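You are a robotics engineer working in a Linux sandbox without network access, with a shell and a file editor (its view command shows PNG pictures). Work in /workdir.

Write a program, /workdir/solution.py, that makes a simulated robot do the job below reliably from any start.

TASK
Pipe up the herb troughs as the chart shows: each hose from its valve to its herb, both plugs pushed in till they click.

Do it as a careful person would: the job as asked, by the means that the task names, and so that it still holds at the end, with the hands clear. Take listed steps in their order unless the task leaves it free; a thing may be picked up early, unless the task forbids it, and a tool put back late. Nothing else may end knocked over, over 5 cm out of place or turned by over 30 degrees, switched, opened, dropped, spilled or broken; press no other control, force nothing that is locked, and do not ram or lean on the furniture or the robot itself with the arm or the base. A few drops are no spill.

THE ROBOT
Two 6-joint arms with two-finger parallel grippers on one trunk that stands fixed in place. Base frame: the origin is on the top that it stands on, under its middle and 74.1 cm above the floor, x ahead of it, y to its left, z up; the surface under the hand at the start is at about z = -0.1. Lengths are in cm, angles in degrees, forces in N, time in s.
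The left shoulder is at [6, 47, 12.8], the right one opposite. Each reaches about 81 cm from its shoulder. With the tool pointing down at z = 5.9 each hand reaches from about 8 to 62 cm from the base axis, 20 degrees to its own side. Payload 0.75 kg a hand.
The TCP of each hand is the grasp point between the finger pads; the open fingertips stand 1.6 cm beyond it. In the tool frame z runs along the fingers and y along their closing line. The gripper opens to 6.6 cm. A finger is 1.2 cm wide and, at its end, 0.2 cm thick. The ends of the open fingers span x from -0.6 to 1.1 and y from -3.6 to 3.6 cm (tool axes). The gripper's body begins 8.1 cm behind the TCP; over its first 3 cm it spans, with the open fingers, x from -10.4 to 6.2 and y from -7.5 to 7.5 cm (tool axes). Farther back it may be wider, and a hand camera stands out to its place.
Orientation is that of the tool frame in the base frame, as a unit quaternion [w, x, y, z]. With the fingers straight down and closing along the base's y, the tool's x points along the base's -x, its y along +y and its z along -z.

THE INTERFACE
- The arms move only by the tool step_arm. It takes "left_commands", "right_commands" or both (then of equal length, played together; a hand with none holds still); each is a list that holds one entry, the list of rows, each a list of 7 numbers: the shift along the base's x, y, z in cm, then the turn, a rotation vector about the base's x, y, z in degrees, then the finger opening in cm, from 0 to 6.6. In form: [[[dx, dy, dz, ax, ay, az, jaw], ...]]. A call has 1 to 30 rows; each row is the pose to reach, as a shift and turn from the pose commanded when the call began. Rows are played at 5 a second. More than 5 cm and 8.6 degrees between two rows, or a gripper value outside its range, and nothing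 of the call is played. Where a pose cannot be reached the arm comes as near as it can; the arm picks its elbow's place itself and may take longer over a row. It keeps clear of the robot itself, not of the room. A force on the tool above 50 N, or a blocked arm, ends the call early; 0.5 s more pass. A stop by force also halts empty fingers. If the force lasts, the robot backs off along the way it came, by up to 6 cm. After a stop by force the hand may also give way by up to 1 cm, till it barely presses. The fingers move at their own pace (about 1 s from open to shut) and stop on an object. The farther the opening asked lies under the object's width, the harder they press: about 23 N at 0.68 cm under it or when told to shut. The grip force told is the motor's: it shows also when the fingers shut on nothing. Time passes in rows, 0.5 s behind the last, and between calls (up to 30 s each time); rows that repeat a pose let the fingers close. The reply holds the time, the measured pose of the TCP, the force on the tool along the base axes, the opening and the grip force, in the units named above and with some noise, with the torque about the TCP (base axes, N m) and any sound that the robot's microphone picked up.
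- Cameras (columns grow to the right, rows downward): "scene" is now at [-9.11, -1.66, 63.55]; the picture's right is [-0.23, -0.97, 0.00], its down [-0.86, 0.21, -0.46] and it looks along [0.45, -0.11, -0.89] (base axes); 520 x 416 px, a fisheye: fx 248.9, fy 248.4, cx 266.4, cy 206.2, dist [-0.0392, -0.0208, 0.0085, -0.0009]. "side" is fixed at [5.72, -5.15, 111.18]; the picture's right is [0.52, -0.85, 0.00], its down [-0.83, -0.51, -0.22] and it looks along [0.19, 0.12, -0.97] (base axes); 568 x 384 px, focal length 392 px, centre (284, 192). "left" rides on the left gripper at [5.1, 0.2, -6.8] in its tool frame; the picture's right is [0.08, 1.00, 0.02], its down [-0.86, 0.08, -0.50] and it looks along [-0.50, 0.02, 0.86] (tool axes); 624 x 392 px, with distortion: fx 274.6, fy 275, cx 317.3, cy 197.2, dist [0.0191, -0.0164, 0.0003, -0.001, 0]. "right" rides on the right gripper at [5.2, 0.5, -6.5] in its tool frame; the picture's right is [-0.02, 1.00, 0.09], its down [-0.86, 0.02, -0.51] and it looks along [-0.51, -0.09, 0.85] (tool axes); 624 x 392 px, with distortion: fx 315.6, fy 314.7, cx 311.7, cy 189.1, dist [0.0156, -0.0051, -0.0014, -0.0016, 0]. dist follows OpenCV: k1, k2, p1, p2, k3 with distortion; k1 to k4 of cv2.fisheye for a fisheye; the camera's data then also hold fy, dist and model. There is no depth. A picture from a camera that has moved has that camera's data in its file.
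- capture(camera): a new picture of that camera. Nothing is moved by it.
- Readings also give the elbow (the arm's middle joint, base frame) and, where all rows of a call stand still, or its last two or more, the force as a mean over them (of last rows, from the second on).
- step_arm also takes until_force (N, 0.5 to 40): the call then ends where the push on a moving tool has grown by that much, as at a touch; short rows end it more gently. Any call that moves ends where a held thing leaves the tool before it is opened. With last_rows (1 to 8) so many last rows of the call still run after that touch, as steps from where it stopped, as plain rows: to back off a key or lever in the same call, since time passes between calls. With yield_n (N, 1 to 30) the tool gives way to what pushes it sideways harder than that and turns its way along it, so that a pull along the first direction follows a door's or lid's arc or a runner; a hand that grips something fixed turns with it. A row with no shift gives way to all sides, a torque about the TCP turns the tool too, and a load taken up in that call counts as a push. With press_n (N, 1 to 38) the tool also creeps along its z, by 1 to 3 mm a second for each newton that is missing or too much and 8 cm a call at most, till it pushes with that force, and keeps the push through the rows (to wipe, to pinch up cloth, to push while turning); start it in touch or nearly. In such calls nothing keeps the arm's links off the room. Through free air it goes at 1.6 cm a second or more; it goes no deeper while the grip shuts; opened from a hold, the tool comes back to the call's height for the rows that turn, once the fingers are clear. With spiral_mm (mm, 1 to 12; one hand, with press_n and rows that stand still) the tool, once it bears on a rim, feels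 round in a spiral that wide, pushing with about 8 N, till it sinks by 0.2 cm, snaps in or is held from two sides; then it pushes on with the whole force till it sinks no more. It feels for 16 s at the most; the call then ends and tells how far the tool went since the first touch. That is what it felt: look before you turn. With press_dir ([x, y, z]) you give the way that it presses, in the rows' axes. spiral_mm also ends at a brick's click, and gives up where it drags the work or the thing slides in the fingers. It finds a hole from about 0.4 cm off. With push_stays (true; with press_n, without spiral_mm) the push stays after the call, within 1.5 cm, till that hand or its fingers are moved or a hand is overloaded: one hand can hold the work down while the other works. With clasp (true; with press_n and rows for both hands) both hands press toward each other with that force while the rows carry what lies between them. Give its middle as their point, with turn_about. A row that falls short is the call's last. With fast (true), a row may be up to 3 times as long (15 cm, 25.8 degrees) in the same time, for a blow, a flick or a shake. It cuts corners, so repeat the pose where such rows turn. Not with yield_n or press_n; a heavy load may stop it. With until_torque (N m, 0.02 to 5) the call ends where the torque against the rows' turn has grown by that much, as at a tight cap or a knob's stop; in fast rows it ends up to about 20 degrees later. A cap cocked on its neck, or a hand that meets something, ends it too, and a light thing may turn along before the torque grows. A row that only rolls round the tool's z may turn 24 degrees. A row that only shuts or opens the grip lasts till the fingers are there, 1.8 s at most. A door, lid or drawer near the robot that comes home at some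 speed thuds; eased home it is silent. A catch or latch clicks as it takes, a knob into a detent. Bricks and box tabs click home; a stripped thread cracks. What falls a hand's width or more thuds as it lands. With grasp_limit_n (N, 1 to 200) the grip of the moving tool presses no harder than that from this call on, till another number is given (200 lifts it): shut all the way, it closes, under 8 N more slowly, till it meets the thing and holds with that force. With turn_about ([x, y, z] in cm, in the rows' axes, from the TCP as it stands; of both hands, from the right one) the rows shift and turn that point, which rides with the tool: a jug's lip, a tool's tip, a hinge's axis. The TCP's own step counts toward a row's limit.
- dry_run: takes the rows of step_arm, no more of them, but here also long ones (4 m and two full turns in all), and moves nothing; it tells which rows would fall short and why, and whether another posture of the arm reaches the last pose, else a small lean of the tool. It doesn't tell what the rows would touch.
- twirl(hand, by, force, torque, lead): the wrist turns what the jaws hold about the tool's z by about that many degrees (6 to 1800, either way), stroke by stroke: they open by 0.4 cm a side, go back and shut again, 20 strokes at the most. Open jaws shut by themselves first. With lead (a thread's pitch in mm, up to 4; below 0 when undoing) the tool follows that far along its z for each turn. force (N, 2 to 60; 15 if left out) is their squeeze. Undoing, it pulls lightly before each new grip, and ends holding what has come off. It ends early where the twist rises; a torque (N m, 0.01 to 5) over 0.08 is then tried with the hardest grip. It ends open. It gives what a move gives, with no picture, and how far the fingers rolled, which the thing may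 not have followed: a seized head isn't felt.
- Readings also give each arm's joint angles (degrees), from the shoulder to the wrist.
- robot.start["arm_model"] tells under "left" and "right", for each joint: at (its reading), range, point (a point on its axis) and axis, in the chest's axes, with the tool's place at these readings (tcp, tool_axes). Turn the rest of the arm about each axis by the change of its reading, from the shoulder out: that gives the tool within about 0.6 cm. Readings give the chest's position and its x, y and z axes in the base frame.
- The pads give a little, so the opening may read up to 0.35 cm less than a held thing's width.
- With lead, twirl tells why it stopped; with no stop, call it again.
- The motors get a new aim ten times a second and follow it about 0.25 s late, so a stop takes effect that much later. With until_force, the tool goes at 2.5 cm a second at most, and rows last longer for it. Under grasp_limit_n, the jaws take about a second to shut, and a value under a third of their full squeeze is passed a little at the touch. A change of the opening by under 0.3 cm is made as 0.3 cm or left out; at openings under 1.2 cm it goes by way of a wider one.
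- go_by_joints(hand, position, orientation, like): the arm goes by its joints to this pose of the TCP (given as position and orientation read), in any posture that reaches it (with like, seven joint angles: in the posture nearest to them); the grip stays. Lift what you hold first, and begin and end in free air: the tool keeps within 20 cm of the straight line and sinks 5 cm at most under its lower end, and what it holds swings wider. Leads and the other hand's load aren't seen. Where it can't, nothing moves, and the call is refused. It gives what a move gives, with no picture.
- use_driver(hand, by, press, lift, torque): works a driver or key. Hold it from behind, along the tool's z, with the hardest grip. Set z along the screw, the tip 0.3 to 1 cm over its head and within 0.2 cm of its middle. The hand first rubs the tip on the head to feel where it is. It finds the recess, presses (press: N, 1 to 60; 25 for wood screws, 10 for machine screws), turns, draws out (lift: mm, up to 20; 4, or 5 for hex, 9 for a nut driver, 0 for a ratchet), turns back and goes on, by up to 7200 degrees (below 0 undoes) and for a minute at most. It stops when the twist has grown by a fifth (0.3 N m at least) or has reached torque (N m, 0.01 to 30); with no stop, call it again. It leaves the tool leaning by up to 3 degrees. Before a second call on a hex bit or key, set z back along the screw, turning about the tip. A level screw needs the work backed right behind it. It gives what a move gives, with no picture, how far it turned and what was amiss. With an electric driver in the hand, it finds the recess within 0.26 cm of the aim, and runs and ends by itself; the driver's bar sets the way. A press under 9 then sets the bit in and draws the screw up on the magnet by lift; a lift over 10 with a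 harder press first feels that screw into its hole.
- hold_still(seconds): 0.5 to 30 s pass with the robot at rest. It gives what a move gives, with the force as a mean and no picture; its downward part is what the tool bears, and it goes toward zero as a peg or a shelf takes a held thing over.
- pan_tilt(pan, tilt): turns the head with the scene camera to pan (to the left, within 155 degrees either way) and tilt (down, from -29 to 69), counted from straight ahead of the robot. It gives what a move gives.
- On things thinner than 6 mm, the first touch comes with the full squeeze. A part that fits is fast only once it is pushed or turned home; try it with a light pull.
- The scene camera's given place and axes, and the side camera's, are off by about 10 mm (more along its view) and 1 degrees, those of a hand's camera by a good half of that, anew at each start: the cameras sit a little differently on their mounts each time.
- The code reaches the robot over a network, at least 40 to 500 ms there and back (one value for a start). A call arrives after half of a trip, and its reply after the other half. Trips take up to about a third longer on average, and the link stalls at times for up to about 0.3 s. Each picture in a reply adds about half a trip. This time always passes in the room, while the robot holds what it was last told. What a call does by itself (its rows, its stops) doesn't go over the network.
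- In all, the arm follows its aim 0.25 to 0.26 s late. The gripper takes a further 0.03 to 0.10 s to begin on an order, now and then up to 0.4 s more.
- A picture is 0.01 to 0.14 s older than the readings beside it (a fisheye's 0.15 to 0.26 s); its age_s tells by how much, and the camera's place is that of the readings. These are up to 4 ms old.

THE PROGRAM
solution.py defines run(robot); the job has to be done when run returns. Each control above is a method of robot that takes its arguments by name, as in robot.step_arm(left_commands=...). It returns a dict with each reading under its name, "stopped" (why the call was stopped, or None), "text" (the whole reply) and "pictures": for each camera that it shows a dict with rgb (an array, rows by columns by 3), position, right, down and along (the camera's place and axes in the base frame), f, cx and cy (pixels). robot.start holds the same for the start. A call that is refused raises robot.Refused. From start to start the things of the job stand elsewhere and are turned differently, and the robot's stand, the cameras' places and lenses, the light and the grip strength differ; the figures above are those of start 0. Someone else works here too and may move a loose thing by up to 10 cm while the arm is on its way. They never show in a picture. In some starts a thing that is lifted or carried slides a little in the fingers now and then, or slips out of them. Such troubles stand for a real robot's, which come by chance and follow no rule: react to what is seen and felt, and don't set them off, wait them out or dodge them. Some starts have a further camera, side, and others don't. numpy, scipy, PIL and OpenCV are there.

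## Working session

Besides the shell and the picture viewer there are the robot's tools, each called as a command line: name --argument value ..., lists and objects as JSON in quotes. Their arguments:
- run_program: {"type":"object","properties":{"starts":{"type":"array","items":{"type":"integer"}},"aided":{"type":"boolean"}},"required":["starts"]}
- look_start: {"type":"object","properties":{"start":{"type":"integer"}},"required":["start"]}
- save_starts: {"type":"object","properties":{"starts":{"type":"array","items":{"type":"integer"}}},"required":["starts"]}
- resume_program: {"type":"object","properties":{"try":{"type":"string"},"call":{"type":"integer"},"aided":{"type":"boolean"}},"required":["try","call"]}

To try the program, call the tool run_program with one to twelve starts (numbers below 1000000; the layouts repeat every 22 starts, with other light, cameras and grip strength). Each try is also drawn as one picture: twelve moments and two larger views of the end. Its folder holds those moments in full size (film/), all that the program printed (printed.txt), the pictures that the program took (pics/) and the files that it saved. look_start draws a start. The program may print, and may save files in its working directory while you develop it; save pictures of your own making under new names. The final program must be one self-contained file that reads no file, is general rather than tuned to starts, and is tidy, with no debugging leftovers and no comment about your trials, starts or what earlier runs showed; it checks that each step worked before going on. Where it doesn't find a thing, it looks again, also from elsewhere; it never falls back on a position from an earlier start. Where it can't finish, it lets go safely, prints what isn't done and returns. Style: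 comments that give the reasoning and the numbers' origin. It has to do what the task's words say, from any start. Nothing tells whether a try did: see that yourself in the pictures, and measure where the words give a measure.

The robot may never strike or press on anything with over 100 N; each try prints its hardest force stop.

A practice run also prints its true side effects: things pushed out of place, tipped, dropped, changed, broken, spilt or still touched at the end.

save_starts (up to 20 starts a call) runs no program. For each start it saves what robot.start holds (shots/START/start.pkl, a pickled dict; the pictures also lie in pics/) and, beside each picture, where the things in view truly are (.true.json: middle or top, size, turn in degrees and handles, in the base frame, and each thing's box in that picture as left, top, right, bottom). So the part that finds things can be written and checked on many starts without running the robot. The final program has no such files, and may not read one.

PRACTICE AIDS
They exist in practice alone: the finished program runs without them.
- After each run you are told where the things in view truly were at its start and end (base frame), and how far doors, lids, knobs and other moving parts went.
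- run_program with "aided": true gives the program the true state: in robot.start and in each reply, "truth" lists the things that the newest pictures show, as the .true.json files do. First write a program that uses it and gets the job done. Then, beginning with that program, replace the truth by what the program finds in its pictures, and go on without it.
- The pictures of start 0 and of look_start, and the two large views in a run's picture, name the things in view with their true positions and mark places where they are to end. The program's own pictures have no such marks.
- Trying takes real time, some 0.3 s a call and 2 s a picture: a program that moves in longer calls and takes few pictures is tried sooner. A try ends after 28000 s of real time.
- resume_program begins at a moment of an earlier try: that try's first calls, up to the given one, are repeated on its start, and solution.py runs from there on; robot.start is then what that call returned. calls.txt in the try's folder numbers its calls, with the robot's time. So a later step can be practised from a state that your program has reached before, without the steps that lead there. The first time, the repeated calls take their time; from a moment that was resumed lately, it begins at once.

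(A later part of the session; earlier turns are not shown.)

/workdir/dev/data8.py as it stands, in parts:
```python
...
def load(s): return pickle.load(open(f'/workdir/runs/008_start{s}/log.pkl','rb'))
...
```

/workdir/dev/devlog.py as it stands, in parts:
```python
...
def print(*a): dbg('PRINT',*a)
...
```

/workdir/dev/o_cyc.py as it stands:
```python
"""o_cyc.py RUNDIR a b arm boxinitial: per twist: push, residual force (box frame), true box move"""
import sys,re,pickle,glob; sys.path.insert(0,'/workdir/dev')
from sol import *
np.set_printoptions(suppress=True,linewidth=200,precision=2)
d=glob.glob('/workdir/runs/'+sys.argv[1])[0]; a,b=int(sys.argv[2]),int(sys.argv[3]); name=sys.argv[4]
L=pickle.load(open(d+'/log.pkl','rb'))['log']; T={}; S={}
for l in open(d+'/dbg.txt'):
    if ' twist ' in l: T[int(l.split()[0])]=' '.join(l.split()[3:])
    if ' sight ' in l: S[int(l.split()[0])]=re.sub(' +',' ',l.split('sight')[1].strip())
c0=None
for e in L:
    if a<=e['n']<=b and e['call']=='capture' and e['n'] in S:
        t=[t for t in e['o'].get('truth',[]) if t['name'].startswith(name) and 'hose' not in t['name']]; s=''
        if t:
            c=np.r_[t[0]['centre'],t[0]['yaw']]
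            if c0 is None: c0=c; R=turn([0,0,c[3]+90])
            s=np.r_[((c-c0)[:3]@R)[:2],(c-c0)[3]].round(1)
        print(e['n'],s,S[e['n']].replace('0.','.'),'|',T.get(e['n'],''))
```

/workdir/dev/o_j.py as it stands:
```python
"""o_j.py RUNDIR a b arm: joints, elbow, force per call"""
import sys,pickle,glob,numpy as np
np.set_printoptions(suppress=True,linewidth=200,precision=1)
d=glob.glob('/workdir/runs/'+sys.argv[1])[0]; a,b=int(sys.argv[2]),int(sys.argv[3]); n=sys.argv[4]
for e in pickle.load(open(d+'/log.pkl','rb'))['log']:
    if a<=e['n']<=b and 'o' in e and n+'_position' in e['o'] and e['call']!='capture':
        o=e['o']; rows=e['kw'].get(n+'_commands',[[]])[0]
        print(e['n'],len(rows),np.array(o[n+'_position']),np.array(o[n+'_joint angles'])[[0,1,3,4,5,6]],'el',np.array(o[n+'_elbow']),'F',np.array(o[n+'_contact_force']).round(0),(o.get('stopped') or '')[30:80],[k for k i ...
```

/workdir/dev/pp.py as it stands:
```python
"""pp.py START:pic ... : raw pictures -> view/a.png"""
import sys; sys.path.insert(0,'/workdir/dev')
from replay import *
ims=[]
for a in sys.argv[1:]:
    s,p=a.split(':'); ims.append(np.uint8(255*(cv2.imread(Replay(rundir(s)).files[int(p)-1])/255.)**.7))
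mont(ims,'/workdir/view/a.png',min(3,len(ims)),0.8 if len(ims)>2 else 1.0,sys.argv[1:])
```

```bash
cd /workdir; cat dev/ins.py; python3 dev/ins.py 40 | cut -c1-400
```

```text
"""ins.py RUNNO: one line per insertion try: belief before; then depth(y,z) in 0.1 mm"""
import sys,glob,re,numpy as np
def vec(s): return np.array(s.split(),float)
for d in sorted(glob.glob(f'/workdir/runs/{int(sys.argv[1]):03d}_start*'),key=lambda d:int(d.split('start')[-1])):
    if sys.argv[2:] and d.split('start')[-1] not in sys.argv[2:]: continue
    print(d[-8:]); cur=None; arm=name=''; last=None
    for l in open(d+'/dbg.txt'):
        w=l.split()
        if ' PICK' in l: arm=w[3][0]+w[-1]
        if 'CONNECT' in l: name=w[4][0]+w[8][0]
        if 'work_in roll' in l: F=0; cur=[]; head=f'{w[0]} {name} {arm} r{w[4]}'; pre=last
        if ' twist ' in l and float(w[-1])>0: F=max(F,float(w[-1]))
        if ' sight ' in l:
            last=vec(re.findall(r'\[([^\]]*)\]',l)[0])
            if cur is not None: cur.append(last)
        if cur is not None and ('work_in ->' in l or 'PRINT' in l):
            f=lambda v:','.join(f'{100*x:.0f}' for x in v[1:]); ins=[c for c in cur if c[0]>.2]
            print(' ',head,f'({f(pre)})',f'({f(cur[0])})' if cur else '',' '.join(f'{10*b[0]:.0f}' for b in cur),f'in({f(np.mean(ins,0))})' if ins else '','F',F,w[-1] if w[-1]!='True' else ''); cur=None
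_start39
  88 ov l42 r10 (6,4) (6,-12) -0 3 4 6 8 10 in(-3,-1) F 2.0 
  144 ol r28 r-10 (10,-0) (-10,3) -1 0 0 1 1 2 3 3 4 4 5 5 7 7 8 in(4,2) F 3.5 
  224 yl r35 r-10 (10,-1) (6,1) -1 1 1 2 4 4 4 4 4 4 5 5 5 5 5 8 in(3,2) F 5.2 
  306 wl r35 r-10 (13,0) (9,-3) -2 1 1 2 3 4 4 4 4 5 5 7 8 in(5,1) F 4.0 
  378 bs l28 r0 (-2,-6) (2,-2) -1 2 4 5 7 9 in(-0,-0) F 2.0 
  429 rs l28 r0 (9,-3) (-5,13) -1 2 4 5 5 6 8 in(1,3) F 2.0 
  586 rv l17 r40 (39,-13) (34,-9) 1 9 7 7 6 5 4 4 5 -26 in(-107,-66) F 2.0 False
  615 rv l17 r40 (-6,19) (-2,10) -1 4 4 1 1 in(-28,-4) F 2.0 False
  632 rv l17 r40 (0,-10) (1,4) 0 5 5 -3 in(-43,-2) F 2.0 False
  845 ov l35 r0 (-37,-83) (5,1) 10 7 6 7 8 7 7 8 8 7 in(-0,4) F 0 
  1110 ov l35 r0 (-2,3) (2,2) 9 6 5 7 6 6 6 6 4 5 in(-2,5) F 0 
  1371 ov l35 r0 (-3,7) (5,1) 9 7 8 8 7 8 6 9 7 8 in(1,2) F 0 
_start47
  78 ol r28 r0 (5,7) (-3,-2) -1 2 4 5 6 6 7 8 9 in(3,-2) F 2.0 
  140 ov r35 r-20 (-8,-2) (-6,-2) -1 2 5 7 9 in(6,-6) F 2.0 
  194 wv r35 r-10 (-1,2) (1,7) -1 2 5 5 7 9 in(2,-8) F 2.0 
  246 wl r35 r-10 (2,-2) (-7,-4) -1 1 3 5 5 7 7 8 9 in(0,-4) F 2.0 
  305 yv l35 r-20 (4,4) (-5,6) -1 3 5 6 6 8 9 in(1,-3) F 2.0 
  412 yl r35 r0 (3,-10) (-8,3) -1 2 4 4 6 8 9 in(-7,-2) F 2.0 
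  467 rs l22 r0 (6,-6) (7,-3) -0 3 4 5 6 6 7 8 in(-3,1) F 2.0 
  520 bv r35 r0 (-2,-12) (4,4) -1 3 5 6 8 10 in(-3,-6) F 2.0 
  577 bs l28 r0 (-1,-7) (-5,6) -1 3 4 5 6 8 in(-2,1) F 2.0 
  655 rv l28 r-10 (-8,1) (-2,6) -1 2 4 4 5 5 6 7 8 8 in(-2,-1) F 2.5 
_start49
  86 ov r48 r-20 (4,1) (4,-8) -1 2 4 5 7 8 in(2,-3) F 2.0 
  138 ol r35 r10 (-5,1) (11,-4) -1 1 2 2 4 4 5 5 5 6 5 6 6 6 6 7 8 9 in(0,-2) F 4.3 
  231 wv r35 r0 (-5,3) (2,-5) -0 2 4 5 7 9 in(-0,0) F 2.0 
  286 wl r35 r10 (-10,1) (-1,9) -1 1 1 3 3 4 4 5 7 8 in(-4,-1) F 3.0 
  346 yl r28 r0 (-3,-2) (-14,-8) -1 2 4 4 4 5 5 6 6 6 5 -6 -6 in(-3,-0) F 4.0 False
  401 yl r28 r0 (13,-9) (8,-2) -3 -7  F 2.0 reach
_start50
  76 yv l35 r0 (2,-4) (-2,-7) -1 3 3 4 6 7 8 9 10 11 12 in(1,-12) F 2.0 
  147 yl r28 r30 (2,1) (5,-1) -2 -0 -0 2 2 3 3 3 4 4 5 6 6 7 in(-3,3) F 3.0 
  218 wl r28 r10 (-0,-6) (-2,-10) -1 1 2 3 4 4 5 5 5 6 6 7 8 in(-3,2) F 2.5 
  290 wv r35 r10 (5,4) (1,-1) -2 2 3 5 5 6 6 7 8 8 9 in(-1,-2) F 2.0 
  357 rs l28 r0 (-4,6) (-1,-3) -0 2 5 6 8 9 10 in(-2,-4) F 2.0 
  411 rv l35 r0 (4,3) (-8,8) 0 2 4 5 6 7 9 10 in(-3,-2) F 2.0 
  469 bv l42 r0 (-6,-2) (5,-2) -1 2 3 4 5 5 6 7 8 in(0,-3) F 2.0 
  532 bs l28 r0 (-2,-6) (0,-6) -1 2 4 5 6 7 8 in(1,2) F 2.0 
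  592 ov r28 r10 (5,2) (-3,1) -1 2 3 4 5 6 6 7 8 9 10 in(-5,-1) F 2.0 
  659 ol r35 r0 (0,-9) (5,-5) 0 2 4 5 5 6 7 8 8 10 in(1,-1) F 2.5 
_start51
  81 yv l35 r0 (-4,3) (-8,-1) -0 4 6 8 9 10 11 in(5,-0) F 2.0 
  135 yl r35 r0 (5,12) (11,-8) -1 3 6 8 8 10 11 in(-3,-15) F 2.0 
  188 bv l35 r0 (-6,4) (-16,1) -2 2 4 5 7 in(-3,6) F 2.0 
  244 bs l28 r-10 (4,9) (-1,1) -1 3 5 7 9 in(1,2) F 2.0 
  290 rv l42 r10 (-2,-4) (-3,2) -1 1 2 3 4 5 6 7 in(-4,0) F 2.0 
  348 rs l28 r0 (3,-2) (-8,3) -0 3 5 7 8 10 in(-1,2) F 2.0 
  398 wv l35 r-10 (5,0) (5,-5) -1 2 4 5 6 7 in(3,7) F 2.0 
  485 wl r22 r0 (6,-9) (1,-2) -1 3 5 6 8 in(7,3) F 2.0 
  536 ov r42 r10 (4,-9) (5,-5) -1 3 6 8 in(2,-2) F 2.0 
  581 ol r35 r0 (-1,-7) (-1,5) -1 2 3 5 6 7 8 in(8,-3) F 2.0 
_start52
  79 wv r35 r0 (4,-2) (1,-6) -1 2 3 4 5 5 6 6 7 8 in(-1,1) F 2.0 
  141 wl r35 r0 (-1,2) (8,2) -1 2 3 5 6 7 8 8 in(2,-2) F 2.0 
  199 ol r42 r0 (4,5) (5,4) -1 2 3 4 5 5 7 8 in(8,0) F 2.0 
  252 ov r22 r0 (4,-2) (-15,-1) -1 4 5 6 7 8 in(-3,2) F 2.0 
  306 yv l35 r-10 (7,7) (-2,8) -1 2 3 4 5 5 6 7 8 in(1,5) F 2.0 
  370 yl r35 r10 (-4,6) (1,5) -1 1 3 3 4 4 5 6 6 7 8 in(-8,2) F 2.5 
  437 bv r42 r0 (2,2) (13,-2) -1 0 2 4 5 6 7 8 in(-3,-1) F 2.0 
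  496 bs l35 r10 (-9,-1) (5,-3) -2 2 3 4 4 4 5 6 6 8 in(-0,0) F 2.0 
  566 rs l28 r0 (6,-1) (-6,-6) -1 2 3 4 5 6 6 7 8 in(-1,2) F 2.0 
  698 rv l35 r0 (-6,6) (-2,-6) -1 1 2 3 4 4 4 5 6 7 8 in(-3,5) F 2.5 
_start53
  91 yl r28 r0 (-8,0) (-6,-13) -2 2 4 4 5 5 6 6 7 in(2,1) F 2.0 
  149 yv r35 r10 (-3,4) (-2,3) -2 1 2 4 4 5 6 7 7 in(-3,3) F 2.0 
  220 rs l28 r0 (2,13) (-8,-7) -1 2 4 5 6 6 8 in(-2,-3) F 2.0 
  284 rv l35 r-20 (-1,3) (-1,-3) -1 2 4 4 5 5 6 7 8 in(-4,0) F 2.0 
  354 ov r35 r-20 (9,-2) (2,-2) -1 1 3 4 5 6 8 in(9,-4) F 2.0 
  409 ol r28 r10 (9,1) (-2,-11) -1 3 4 5 6 7 8 in(0,2) F 2.0 
  459 wv r35 r-10 (-2,7) (6,3) -2 2 3 4 5 6 7 in(8,-2) F 2.0 
  516 wl r28 r0 (9,-7) (8,5) -1 1 2 3 3 3 4 in(5,3) F 2.5 pose
  552 wl r28 r0 (4,1) (6,3) 4 5 6 7 8 in(6,3) F 2.0 
  598 bs l35 r10 (-5,2) (-6,-2) -3 1 1 2 2 3 3 4 6 6 in(-5,-1) F 3.0 
  760 bv r35 r0 (-4,4) (5,3) -1 2 4 4 5 8 in(2,0) F 2.0 
_start55
  83 yl r28 r0 (-2,1) (-3,5) -1 2 3 4 5 6 6 7 8 10 in(-0,3) F 2.5 
  136 wv l35 r0 (4,-2) (6,4) -0 2 4 5 6 8 9 in(0,0) F 2.0 
  200 wl r35 r10 (-7,1) (-4,4) -1 3 5 6 8 9 in(1,1) F 2.0 
  256 ov r35 r20 (-4,-5) (-3,3) -2 2 4 5 6 6 6 7 8 9 in(-2,-1) F 2.5 
  373 ol r28 r0 (-12,2) (-19,8) -2 1 1 5 6 6 7 8 10 in(6,1) F 2.5 
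  436 bs l22 r0 (1,5) (-0,-5) -0 4 5 7 9 in(1,2) F 2.0 
  481 bv l28 r0 (3,-0) (-1,-2) -1 3 4 5 7 9 in(-4,1) F 2.0 
  581 rs l35 r10 (7,3) (-3,-2) -0 3 5 6 8 10 in(0,-1) F 2.0 
  632 rv l35 r20 (-5,-4) (-14,-4) -0 3 5 6 8 in(-4,-2) F 2.0 
  848 yv l28 r10 (-5,-4) (-6,-5) -1 2 4 5 6 7 9 in(-4,4) F 2.0 
_start57
  81 rv l35 r0 (-4,0) (-1,8) -1 2 4 4 5 6 7 8 in(-2,0) F 2.0 
  138 rs l35 r10 (11,-3) (7,-7) -1 2 3 4 5 5 5 6 6 8 9 in(-3,-2) F 3.0 
  205 yv l35 r0 (6,5) (-1,11) -1 1 2 3 4 4 4 5 5 6 7 8 in(-4,3) F 2.0 
  277 yl r28 r10 (-1,4) (10,-6) -2 2 2 3 4 4 5 5 6 6 6 7 8 10 in(2,5) F 3.5 
  367 bs l22 r0 (3,-7) (3,-12) -1 2 4 5 5 5 6 7 9 in(0,2) F 2.5 
  419 bv l28 r0 (2,-6) (-0,-4) -1 1 1 3 4 4 4 5 5 6 7 8 in(-5,2) F 3.5 
  493 ov r35 r0 (1,-2) (3,1) -1 1 1 1 2 4 4 5 5 5 5 5 5 5 6 8 8 in(-0,-0) F 3.5 
  582 ol r35 r10 (-1,-10) (-12,-1) -1 2 3 4 4 5 5 5 5 5 5 5 5 5 5 5 5 6 5 6 6 8 in(-0,4) F 4.0 
  680 wv r35 r0 (-7,-0) (-1,-7) -0 1 2 3 4 4 4 4 5 5 5 6 8 in(2,4) F 3.0 
  782 wl r35 r10 (-0,-6) (-7,-4) -2 2 3 4 4 5 6 7 in(-2,7) F 2.0 
_start61
  83 ov l42 r10 (-6,4) (3,2) -1 2 3 4 5 6 8 in(-0,-5) F 2.0 
  139 ol r28 r-10 (4,0) (-1,-8) -1 2 3 4 5 5 6 6 8 8 in(2,-1) F 2.5 
  205 wl r35 r-10 (2,-0) (5,0) 0 2 2 4 4 5 5 6 6 7 in(-2,1) F 2.0 
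  272 yl r35 r-10 (0,9) (2,1) -2 1 1 2 3 3 4 4 4 5 6 7 in(-8,3) F 4.0 
  343 bs l28 r0 (1,1) (-4,4) -0 2 3 4 5 6 7 7 in(-6,-1) F 2.0 
  397 rs l28 r0 (-6,1) (-7,-1) -1 2 3 4 5 6 7 7 8 in(1,-2) F 2.0 
  464 rv l17 r40 (7,-6) (2,-22) -2 3 5 6 8 9 9 11 in(-5,-8) F 2.0 
  520 yv l28 r30 (-6,-2) (-11,-1) -0 2 3 4 5 6 6 8 8 in(-5,-6) F 2.0 
  610 bv l28 r20 (4,4) (4,6) -0 3 4 5 6 6 7 8 9 in(-4,-5) F 2.5 
  816 wv l35 r0 (-1,-4) (-1,-6) -1 2 3 4 5 7 8 in(-1,-4) F 2.0 
_start63
  118 bv r28 r-40 (2,-6) (0,-5) -1 2 4 6 7 8 10 in(2,-2) F 2.0 
  221 bs l17 r0 (-11,-5) (-18,-2) -2 1 1 2 4 4 5 6 7 7 8 9 in(-2,3) F 2.5 
  291 rs l35 r0 (-5,-1) (-8,4) -1 1 1 2 2 3 3 4 4 3 3 4 3 4 4 5 5 5 5 5 6 5 4 5 4 5 5 6 5 5 6 5 5 5 5 5 6 5 5 5 5 5 6 5 5 5 5 5 5 5 5 5 5 5 5 5 5 6 5 5 5 5 5 5 5 5 5 5 6 5 5 5 5 5 5 5 5 5 5 6 5 5 5 5 4 5 4 5 4 5 5 5 5 5 4 5 5 6 4 5 5 5 5 5 5 5 5 5 6 5 5 5 5 5 5 5 5 5 6 5 5 5 5 5 5 5 5 5 5 5 5 6 5 5 5 4 5 5 5 4 5 5 5 5 5 4 5 4 4 4 5 4 5 5 4 2 1 in(3,-2) F 7.0 False
_start66
  80 bv l28 r0 (4,-6) (-2,-4) -1 2 4 4 5 6 7 8 in(-5,0) F 2.0 
  141 bs l35 r-10 (-4,1) (-1,-2) -1 1 3 4 4 4 5 6 7 7 8 in(-2,-1) F 2.5 
  211 wv r35 r10 (5,6) (5,-3) -2 1 2 3 3 4 4 5 5 6 6 7 in(-0,2) F 2.0 
  293 wl r28 r0 (-0,-0) (-3,-1) -2 2 3 4 4 5 6 7 in(2,6) F 2.0 
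  395 rs l28 r-10 (-7,-6) (3,-7) -1 3 4 6 7 8 9 in(-2,-1) F 2.0 
  516 yl r35 r-20 (2,-7) (-4,-12) -0 2 2 4 4 5 6 7 8 9 in(-0,2) F 2.0 
  595 ov r35 r0 (-1,-1) (-3,-5) -1 1 3 4 4 4 5 5 6 7 8 in(4,3) F 2.5 
  668 ol r28 r0 (0,-2) (10,-7) -1 2 4 4 6 7 8 9 in(13,5) F 2.0 
  848 rv l28 r20 (-9,2) (-3,-5) -1 1 2 4 4 5 6 7 7 8 8 in(-6,-3) F 2.0 
  963 yv l28 r0 (-3,4) (-8,-1) -0 2 2 4 5 6 7 8 9 10 in(-3,-7) F 2.0 
```

```bash
cd /workdir; python3 dev/o_cyc.py 040_start63 187 256 s | cut -c1-130 | sed -n 5,40p;  python3 dev/o_j.py 040_start63 204 230 left | sed -E 's/ +/ /g; s/el \[[^]]*\]//'
```

```text
204 [0. 0. 0.] [-.99 -.36 .07] true [-.99 -.37 .04] yaw 0 pitch 1 | 
206 [0. 0. 0.] [-.66 -.36 .05] true [-.68 -.42 .04] yaw 0 pitch 1 | 
208 [0. 0. 0.] [-1.83 .02 .09] true [-1.84 -.05 .04] yaw 0 pitch 1 | 
210 [0. 0. 0.] [-1.27 -.08 .02] true [-1.3 -.1 -.06] yaw 0 pitch 1 | 
212 [0. 0. 0.] [-.79 -.24 -.01] true [-.81 -.24 -.06] yaw 0 pitch 1 | 
214 [0. 0. 0.] [-.56 -.22 .03] true [-.5 -.29 -.06] yaw 0 pitch 1 | 
216 [0. 0. 0.] [-1.6 . .02] true [-1.62 -.06 -.06] yaw 0 pitch 1 | 
218 [0. 0. 0.] [-1.12 -.1 .01] true [-1.08 -.1 -.06] yaw 0 pitch 1 | 
220 [0. 0. 0.] [-.83 -.11 -.05] true [-.77 -.15 -.06] yaw 0 pitch 1 | 
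222 [0. 0. 0.] [-.23 -.18 -.02] true [-.23 -.2 -.06] yaw 0 pitch 1 | 8 2.00
225 [0. 0. 0.] [ .06 -.07 .03] true [ .13 -.12 -.06] yaw 1 pitch 1 | -8 2.00
228 [0. 0. 0.] [ .07 -.06 -.01] true [ .13 -.12 -.06] yaw 1 pitch 1 | 22 2.50
231 [0. 0. 0.] [ .18 -.05 -.01] true [ .26 -.12 -.14] yaw 0 pitch -1 | -22 2.50
234 [0. 0. 0.] [ .36 -.02 .03] true [ .4 -.07 -.08] yaw 0 pitch -2 | 22 2.50
237 [0. 0. 0.] [ .44 -.01 .03] true [ .53 -.03 -.08] yaw 0 pitch 3 | -22 2.50
240 [0. 0. 0.] [ .51 -.02 .03] true [ .62 -.07 -.04] yaw 0 pitch -1 | 22 2.50
243 [0. 0. 0.] [ .57 -.02 .02] true [ .62 -.03 -.08] yaw 1 pitch 3 | -22 2.50
246 [0. 0. 0.] [ .66 -.02 .04] true [ .71 -.12 -.08] yaw 0 pitch -2 | 22 2.50
249 [0. 0. 0.] [ .71 -.01 .03] true [ .84 -.04 -.08] yaw 1 pitch 3 | -22 2.50
252 [ 0.1 -0.   0. ] [ .78 -.02 .02] true [ .75 -.07 -.08] yaw -1 pitch -2 | 22 2.50
255 [ 0.1 -0.   0. ] [ .86 -.01 .03] true [ .84 -.04 -.04] yaw 1 pitch 4 | 
205 3 [43.8 32.2 5.9] [ 28.3 9. 115.1 -20.9 43.2 62.1]  F [-4. -9. 0.] []
207 4 [42.6 32. 6. ] [ 29.6 7.5 117.1 -21.3 43.4 63.7]  F [ 12. -15. -2.] []
209 4 [43.1 32.1 5.9] [ 29. 8.1 116.6 -21.5 42.9 63.5]  F [-5. -8. 2.] []
211 4 [43.6 32.2 5.9] [ 28.6 8.9 115.4 -21.4 43.4 62.4]  F [-6. -8. 0.] []
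213 3 [43.8 32.3 5.9] [ 28.2 9. 115.1 -21.1 43.4 61.8]  F [-6. -8. -0.] []
215 4 [42.7 32.1 5.9] [ 29.3 7.5 117.4 -21.7 42.4 63.4]  F [ 9. -14. -2.] []
217 4 [43.2 32.2 5.9] [ 28.9 8.3 116.3 -21.6 43. 62.9]  F [-5. -7. -1.] []
219 3 [43.5 32.4 5.8] [ 28.4 8.7 115.8 -21.4 43.1 62.4]  F [-5. -9. 0.] []
221 3 [44.1 32.6 5.9] [ 27.6 9.2 115. -20.9 43. 61.2]  F [-5. -9. 0.] []
223 30 [44.3 32.9 6. ] [ 25.5 7.7 117.1 -17.7 38.6 58.2]  F [-7. -8. -1.] []
224 4 [44.4 32.8 5.9] [ 27.1 9.5 114.4 -20.5 43.3 60.3]  F [-7. -8. -1.] []
226 30 [44.4 32.8 5.9] [ 27.4 10.1 113.7 -21.3 44.6 60. ]  F [ 8. -17. -2.] []
227 3 [44.4 32.8 5.9] [ 27. 9.5 114.4 -20.5 43.3 59.7]  F [ 7. -18. -2.] []
229 30 [44.5 33. 5.9] [ 26.7 9.5 114.4 -20.2 43.1 58.5]  F [-7. -6. -1.] []
230 2 [44.5 33. 5.9] [ 26.7 9.5 114.4 -20.2 43.2 58.5]  F [-8. -7. 0.] []
```

```bash
cd /workdir; python3 - <<'E'
import pickle,numpy as np
L=pickle.load(open('/workdir/runs/040_start63/log.pkl','rb'))
last=None
for e in L['log']:
    if e['n']>330: break
    for t in e.get('o',{}).get('truth',[]):
        if t['name'].startswith('short'):
            c=(t['centre'],t['yaw'],t.get('tilt'))
            if c!=last: print(e['n'],e['call'],c, {k:v for k,v in t.items() if k not in('name','centre','yaw','size','box','tilt')} if last is None else '')
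            last=c
E
python3 dev/o_j.py 040_start63 285 312 left | sed -E 's/ +/ /g; s/el \[[^]]*\]//'; python3 dev/pp.py 63:102 63:106 63:86
```

```text
10 step_arm ([52.6, 33.4, 6.0], -63.0, 0) {'foot_top_z': [-0.3, 12.3]}
250 step_arm ([52.7, 33.4, 6.0], -63.0, 0) 
257 step_arm ([52.7, 33.3, 6.0], -62.0, 0) 
258 step_arm ([52.2, 33.2, 6.0], -59.0, 0) 
291 step_arm ([52.2, 33.2, 6.0], -58.0, 0) 
293 step_arm ([52.3, 33.2, 6.0], -58.0, 0) 
296 step_arm ([52.4, 33.1, 6.0], -57.0, 0) 
299 step_arm ([52.4, 33.1, 6.0], -56.0, 0) 
302 step_arm ([52.5, 33.1, 6.0], -56.0, 0) 
305 step_arm ([52.5, 33.1, 6.0], -55.0, 0) 
308 step_arm ([52.6, 33.1, 6.0], -55.0, 0) 
311 step_arm ([52.7, 33.1, 6.0], -54.0, 0) 
314 step_arm ([52.4, 33.1, 6.0], -56.0, 0) 
316 step_arm ([52.2, 33.2, 6.0], -57.0, 0) 
320 step_arm ([52.1, 33.2, 6.0], -57.0, 0) 
324 step_arm ([52.2, 33.2, 6.0], -56.0, 0) 
330 step_arm ([52.3, 33.2, 6.0], -56.0, 0) 
285 4 [45.6 22.6 5.6] [ 44.9 20.2 104.5 -44.6 49.3 95.7]  F [-5. 3. 1.] []
287 4 [46.5 23.3 5.8] [ 43.5 20.5 103.7 -44.8 49.2 94.4]  F [-7. 7. 1.] []
289 3 [47. 23.4 5.8] [ 43. 21. 103. -45. 49.2 94. ]  F [-8. 7. 1.] []
291 4 [47.6 23.7 5.8] [ 42.1 21.2 102.5 -45.1 48.6 93.4]  F [-7. 5. 3.] []
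293 30 [47.8 23.9 5.8] [ 41.6 20.8 103.2 -45.4 47.2 94.6]  F [-8. 7. -1.] []
294 3 [47.8 23.9 5.8] [ 41.8 21.4 102.4 -45.3 48.6 93.9]  F [-7. 7. -2.] []
296 30 [48.2 23.8 5.8] [ 42.3 23.9 98.3 -44.2 53.9 90.9]  F [ 6. -9. -2.] []
297 4 [48. 23.8 5.8] [ 41.9 22.1 101.3 -45.4 49.7 94.6]  F [ 8. -9. -3.] []
299 30 [48.2 23.8 5.8] [ 41.7 22.2 101. -44.8 49.4 94.4]  F [-8. 7. 2.] []
300 2 [48.2 23.8 5.8] [ 41.7 22.2 100.9 -44.8 49.5 94.4]  F [-9. 6. 0.] []
302 30 [48.4 23.7 5.8] [ 41.8 22.6 100.4 -45.1 50. 94.9]  F [ 6. -8. -1.] []
303 2 [48.4 23.7 5.8] [ 41.7 22.6 100.4 -45.1 49.9 94.9]  F [ 6. -10. -2.] []
305 30 [48.5 23.8 5.8] [ 41.5 22.8 100.1 -44.9 49.8 95.2]  F [-7. 7. -1.] []
306 2 [48.5 23.8 5.8] [ 41.5 22.9 99.9 -44.7 50.1 94.8]  F [-8. 7. -0.] []
308 30 [48.7 23.8 5.8] [ 41.4 23.1 99.4 -44.6 50.4 95. ]  F [ 7. -9. -1.] []
309 2 [48.7 23.8 5.8] [ 41.4 23.1 99.5 -44.6 50.3 95. ]  F [ 7. -10. -2.] []
311 30 [48.9 23.8 5.8] [ 41.2 23.5 98.9 -44.4 50.7 95.4]  F [-7. 6. 0.] []
312 2 [48.9 23.8 5.8] [ 41.2 23.5 98.8 -44.4 50.7 95.4]  F [-7. 6. -1.] []
```

View /workdir/view/a.png

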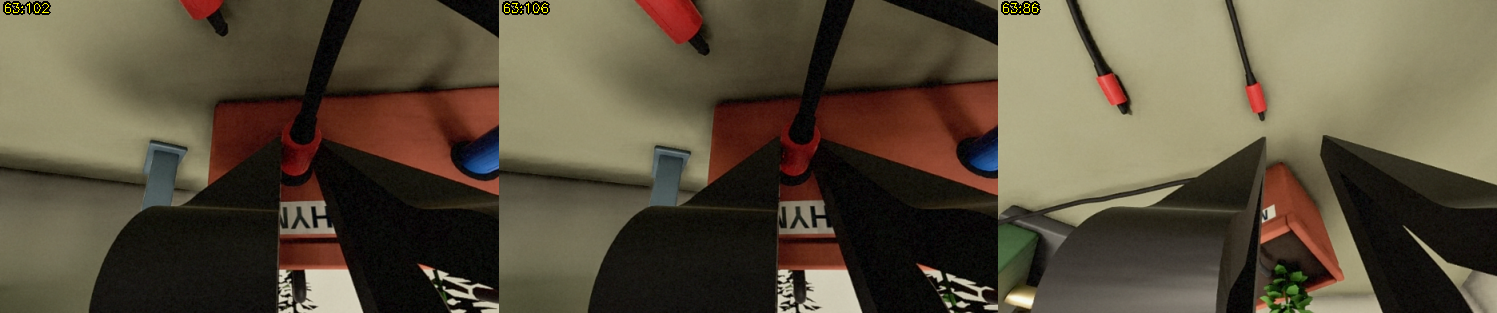

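```bash
cd /workdir; python3 dev/o_j.py 040_start63 250 260 left | sed -E 's/ +/ /g; s/el \[[^]]*\]//'; python3 - <<'E'
import pickle,numpy as np
np.set_printoptions(suppress=True,precision=2,linewidth=200)
L=pickle.load(open('/workdir/runs/040_start63/log.pkl','rb'))
for e in L['log']:
    if 254<=e['n']<=259:
        o=e['o']
        print(e['n'],e['call'],o.get('left_opening'),o.get('heard'),[(t['name'][:9],t['centre'],t['yaw'],t.get('tilt')) for t in o.get('truth',[]) if t['name'].startswith('short') or 'blue' in t['name'] and 'plug' in t['name']])
        if e['n'] in(256,258): print(np.array(e['kw']['left_commands'][0]))
E
python3 dev/pp.py 63:82 63:83 63:84
```

```text
250 30 [44.9 33. 6.1] [ 28. 9. 116. -27.3 40.6 64.6]  F [ 8. -18. 0.] []
251 2 [44.9 33. 6.1] [ 28. 9. 116.2 -27.4 40.4 64.6]  F [ 7. -17. -0.] []
253 30 [44.9 32.9 5.9] [ 29. 8.5 118.3 -32.2 37.6 70.7]  F [-9. -7. -0.] []
254 3 [44.9 32.9 5.8] [ 29.3 9. 117.6 -32.4 38.9 70.6]  F [-8. -7. 0.] []
256 3 [44.9 32.9 5.8] [ 29.4 9. 117.6 -32.5 39. 70.7]  F [-7. -6. 3.] []
257 4 [45.1 33.3 5.9] [ 28.8 9. 117.6 -32.8 39. 69.3]  F [ 0. -5. 5.] []
258 9 [41.8 32.7 8.7] [ 33.2 2.6 120. -32.2 45.8 70.3]  F [10. -4. -3.] []
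259 10 [33.2 38.5 28.2] [ 22.9 -21.6 102.8 -7.9 86.5 17.9]  F [ 1. -0. -6.] []
260 0 [33.3 38.5 28.3] [ 22.8 -21.6 102.6 -7.9 86.5 17.9]  F [ 1. -1. -6.] []Traceback (most recent call last):
  File "<stdin>", line 7, in <module>
KeyError: 'yaw'
```

View /workdir/view/a.png

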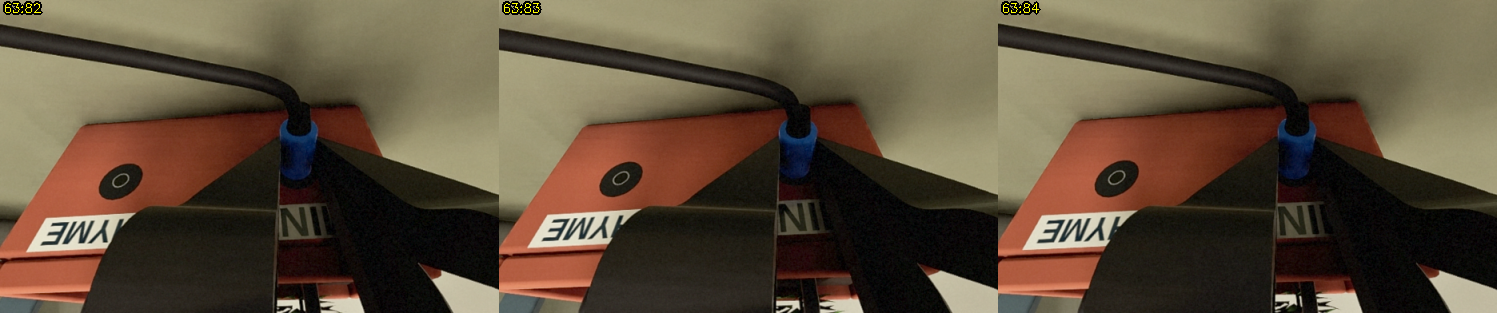

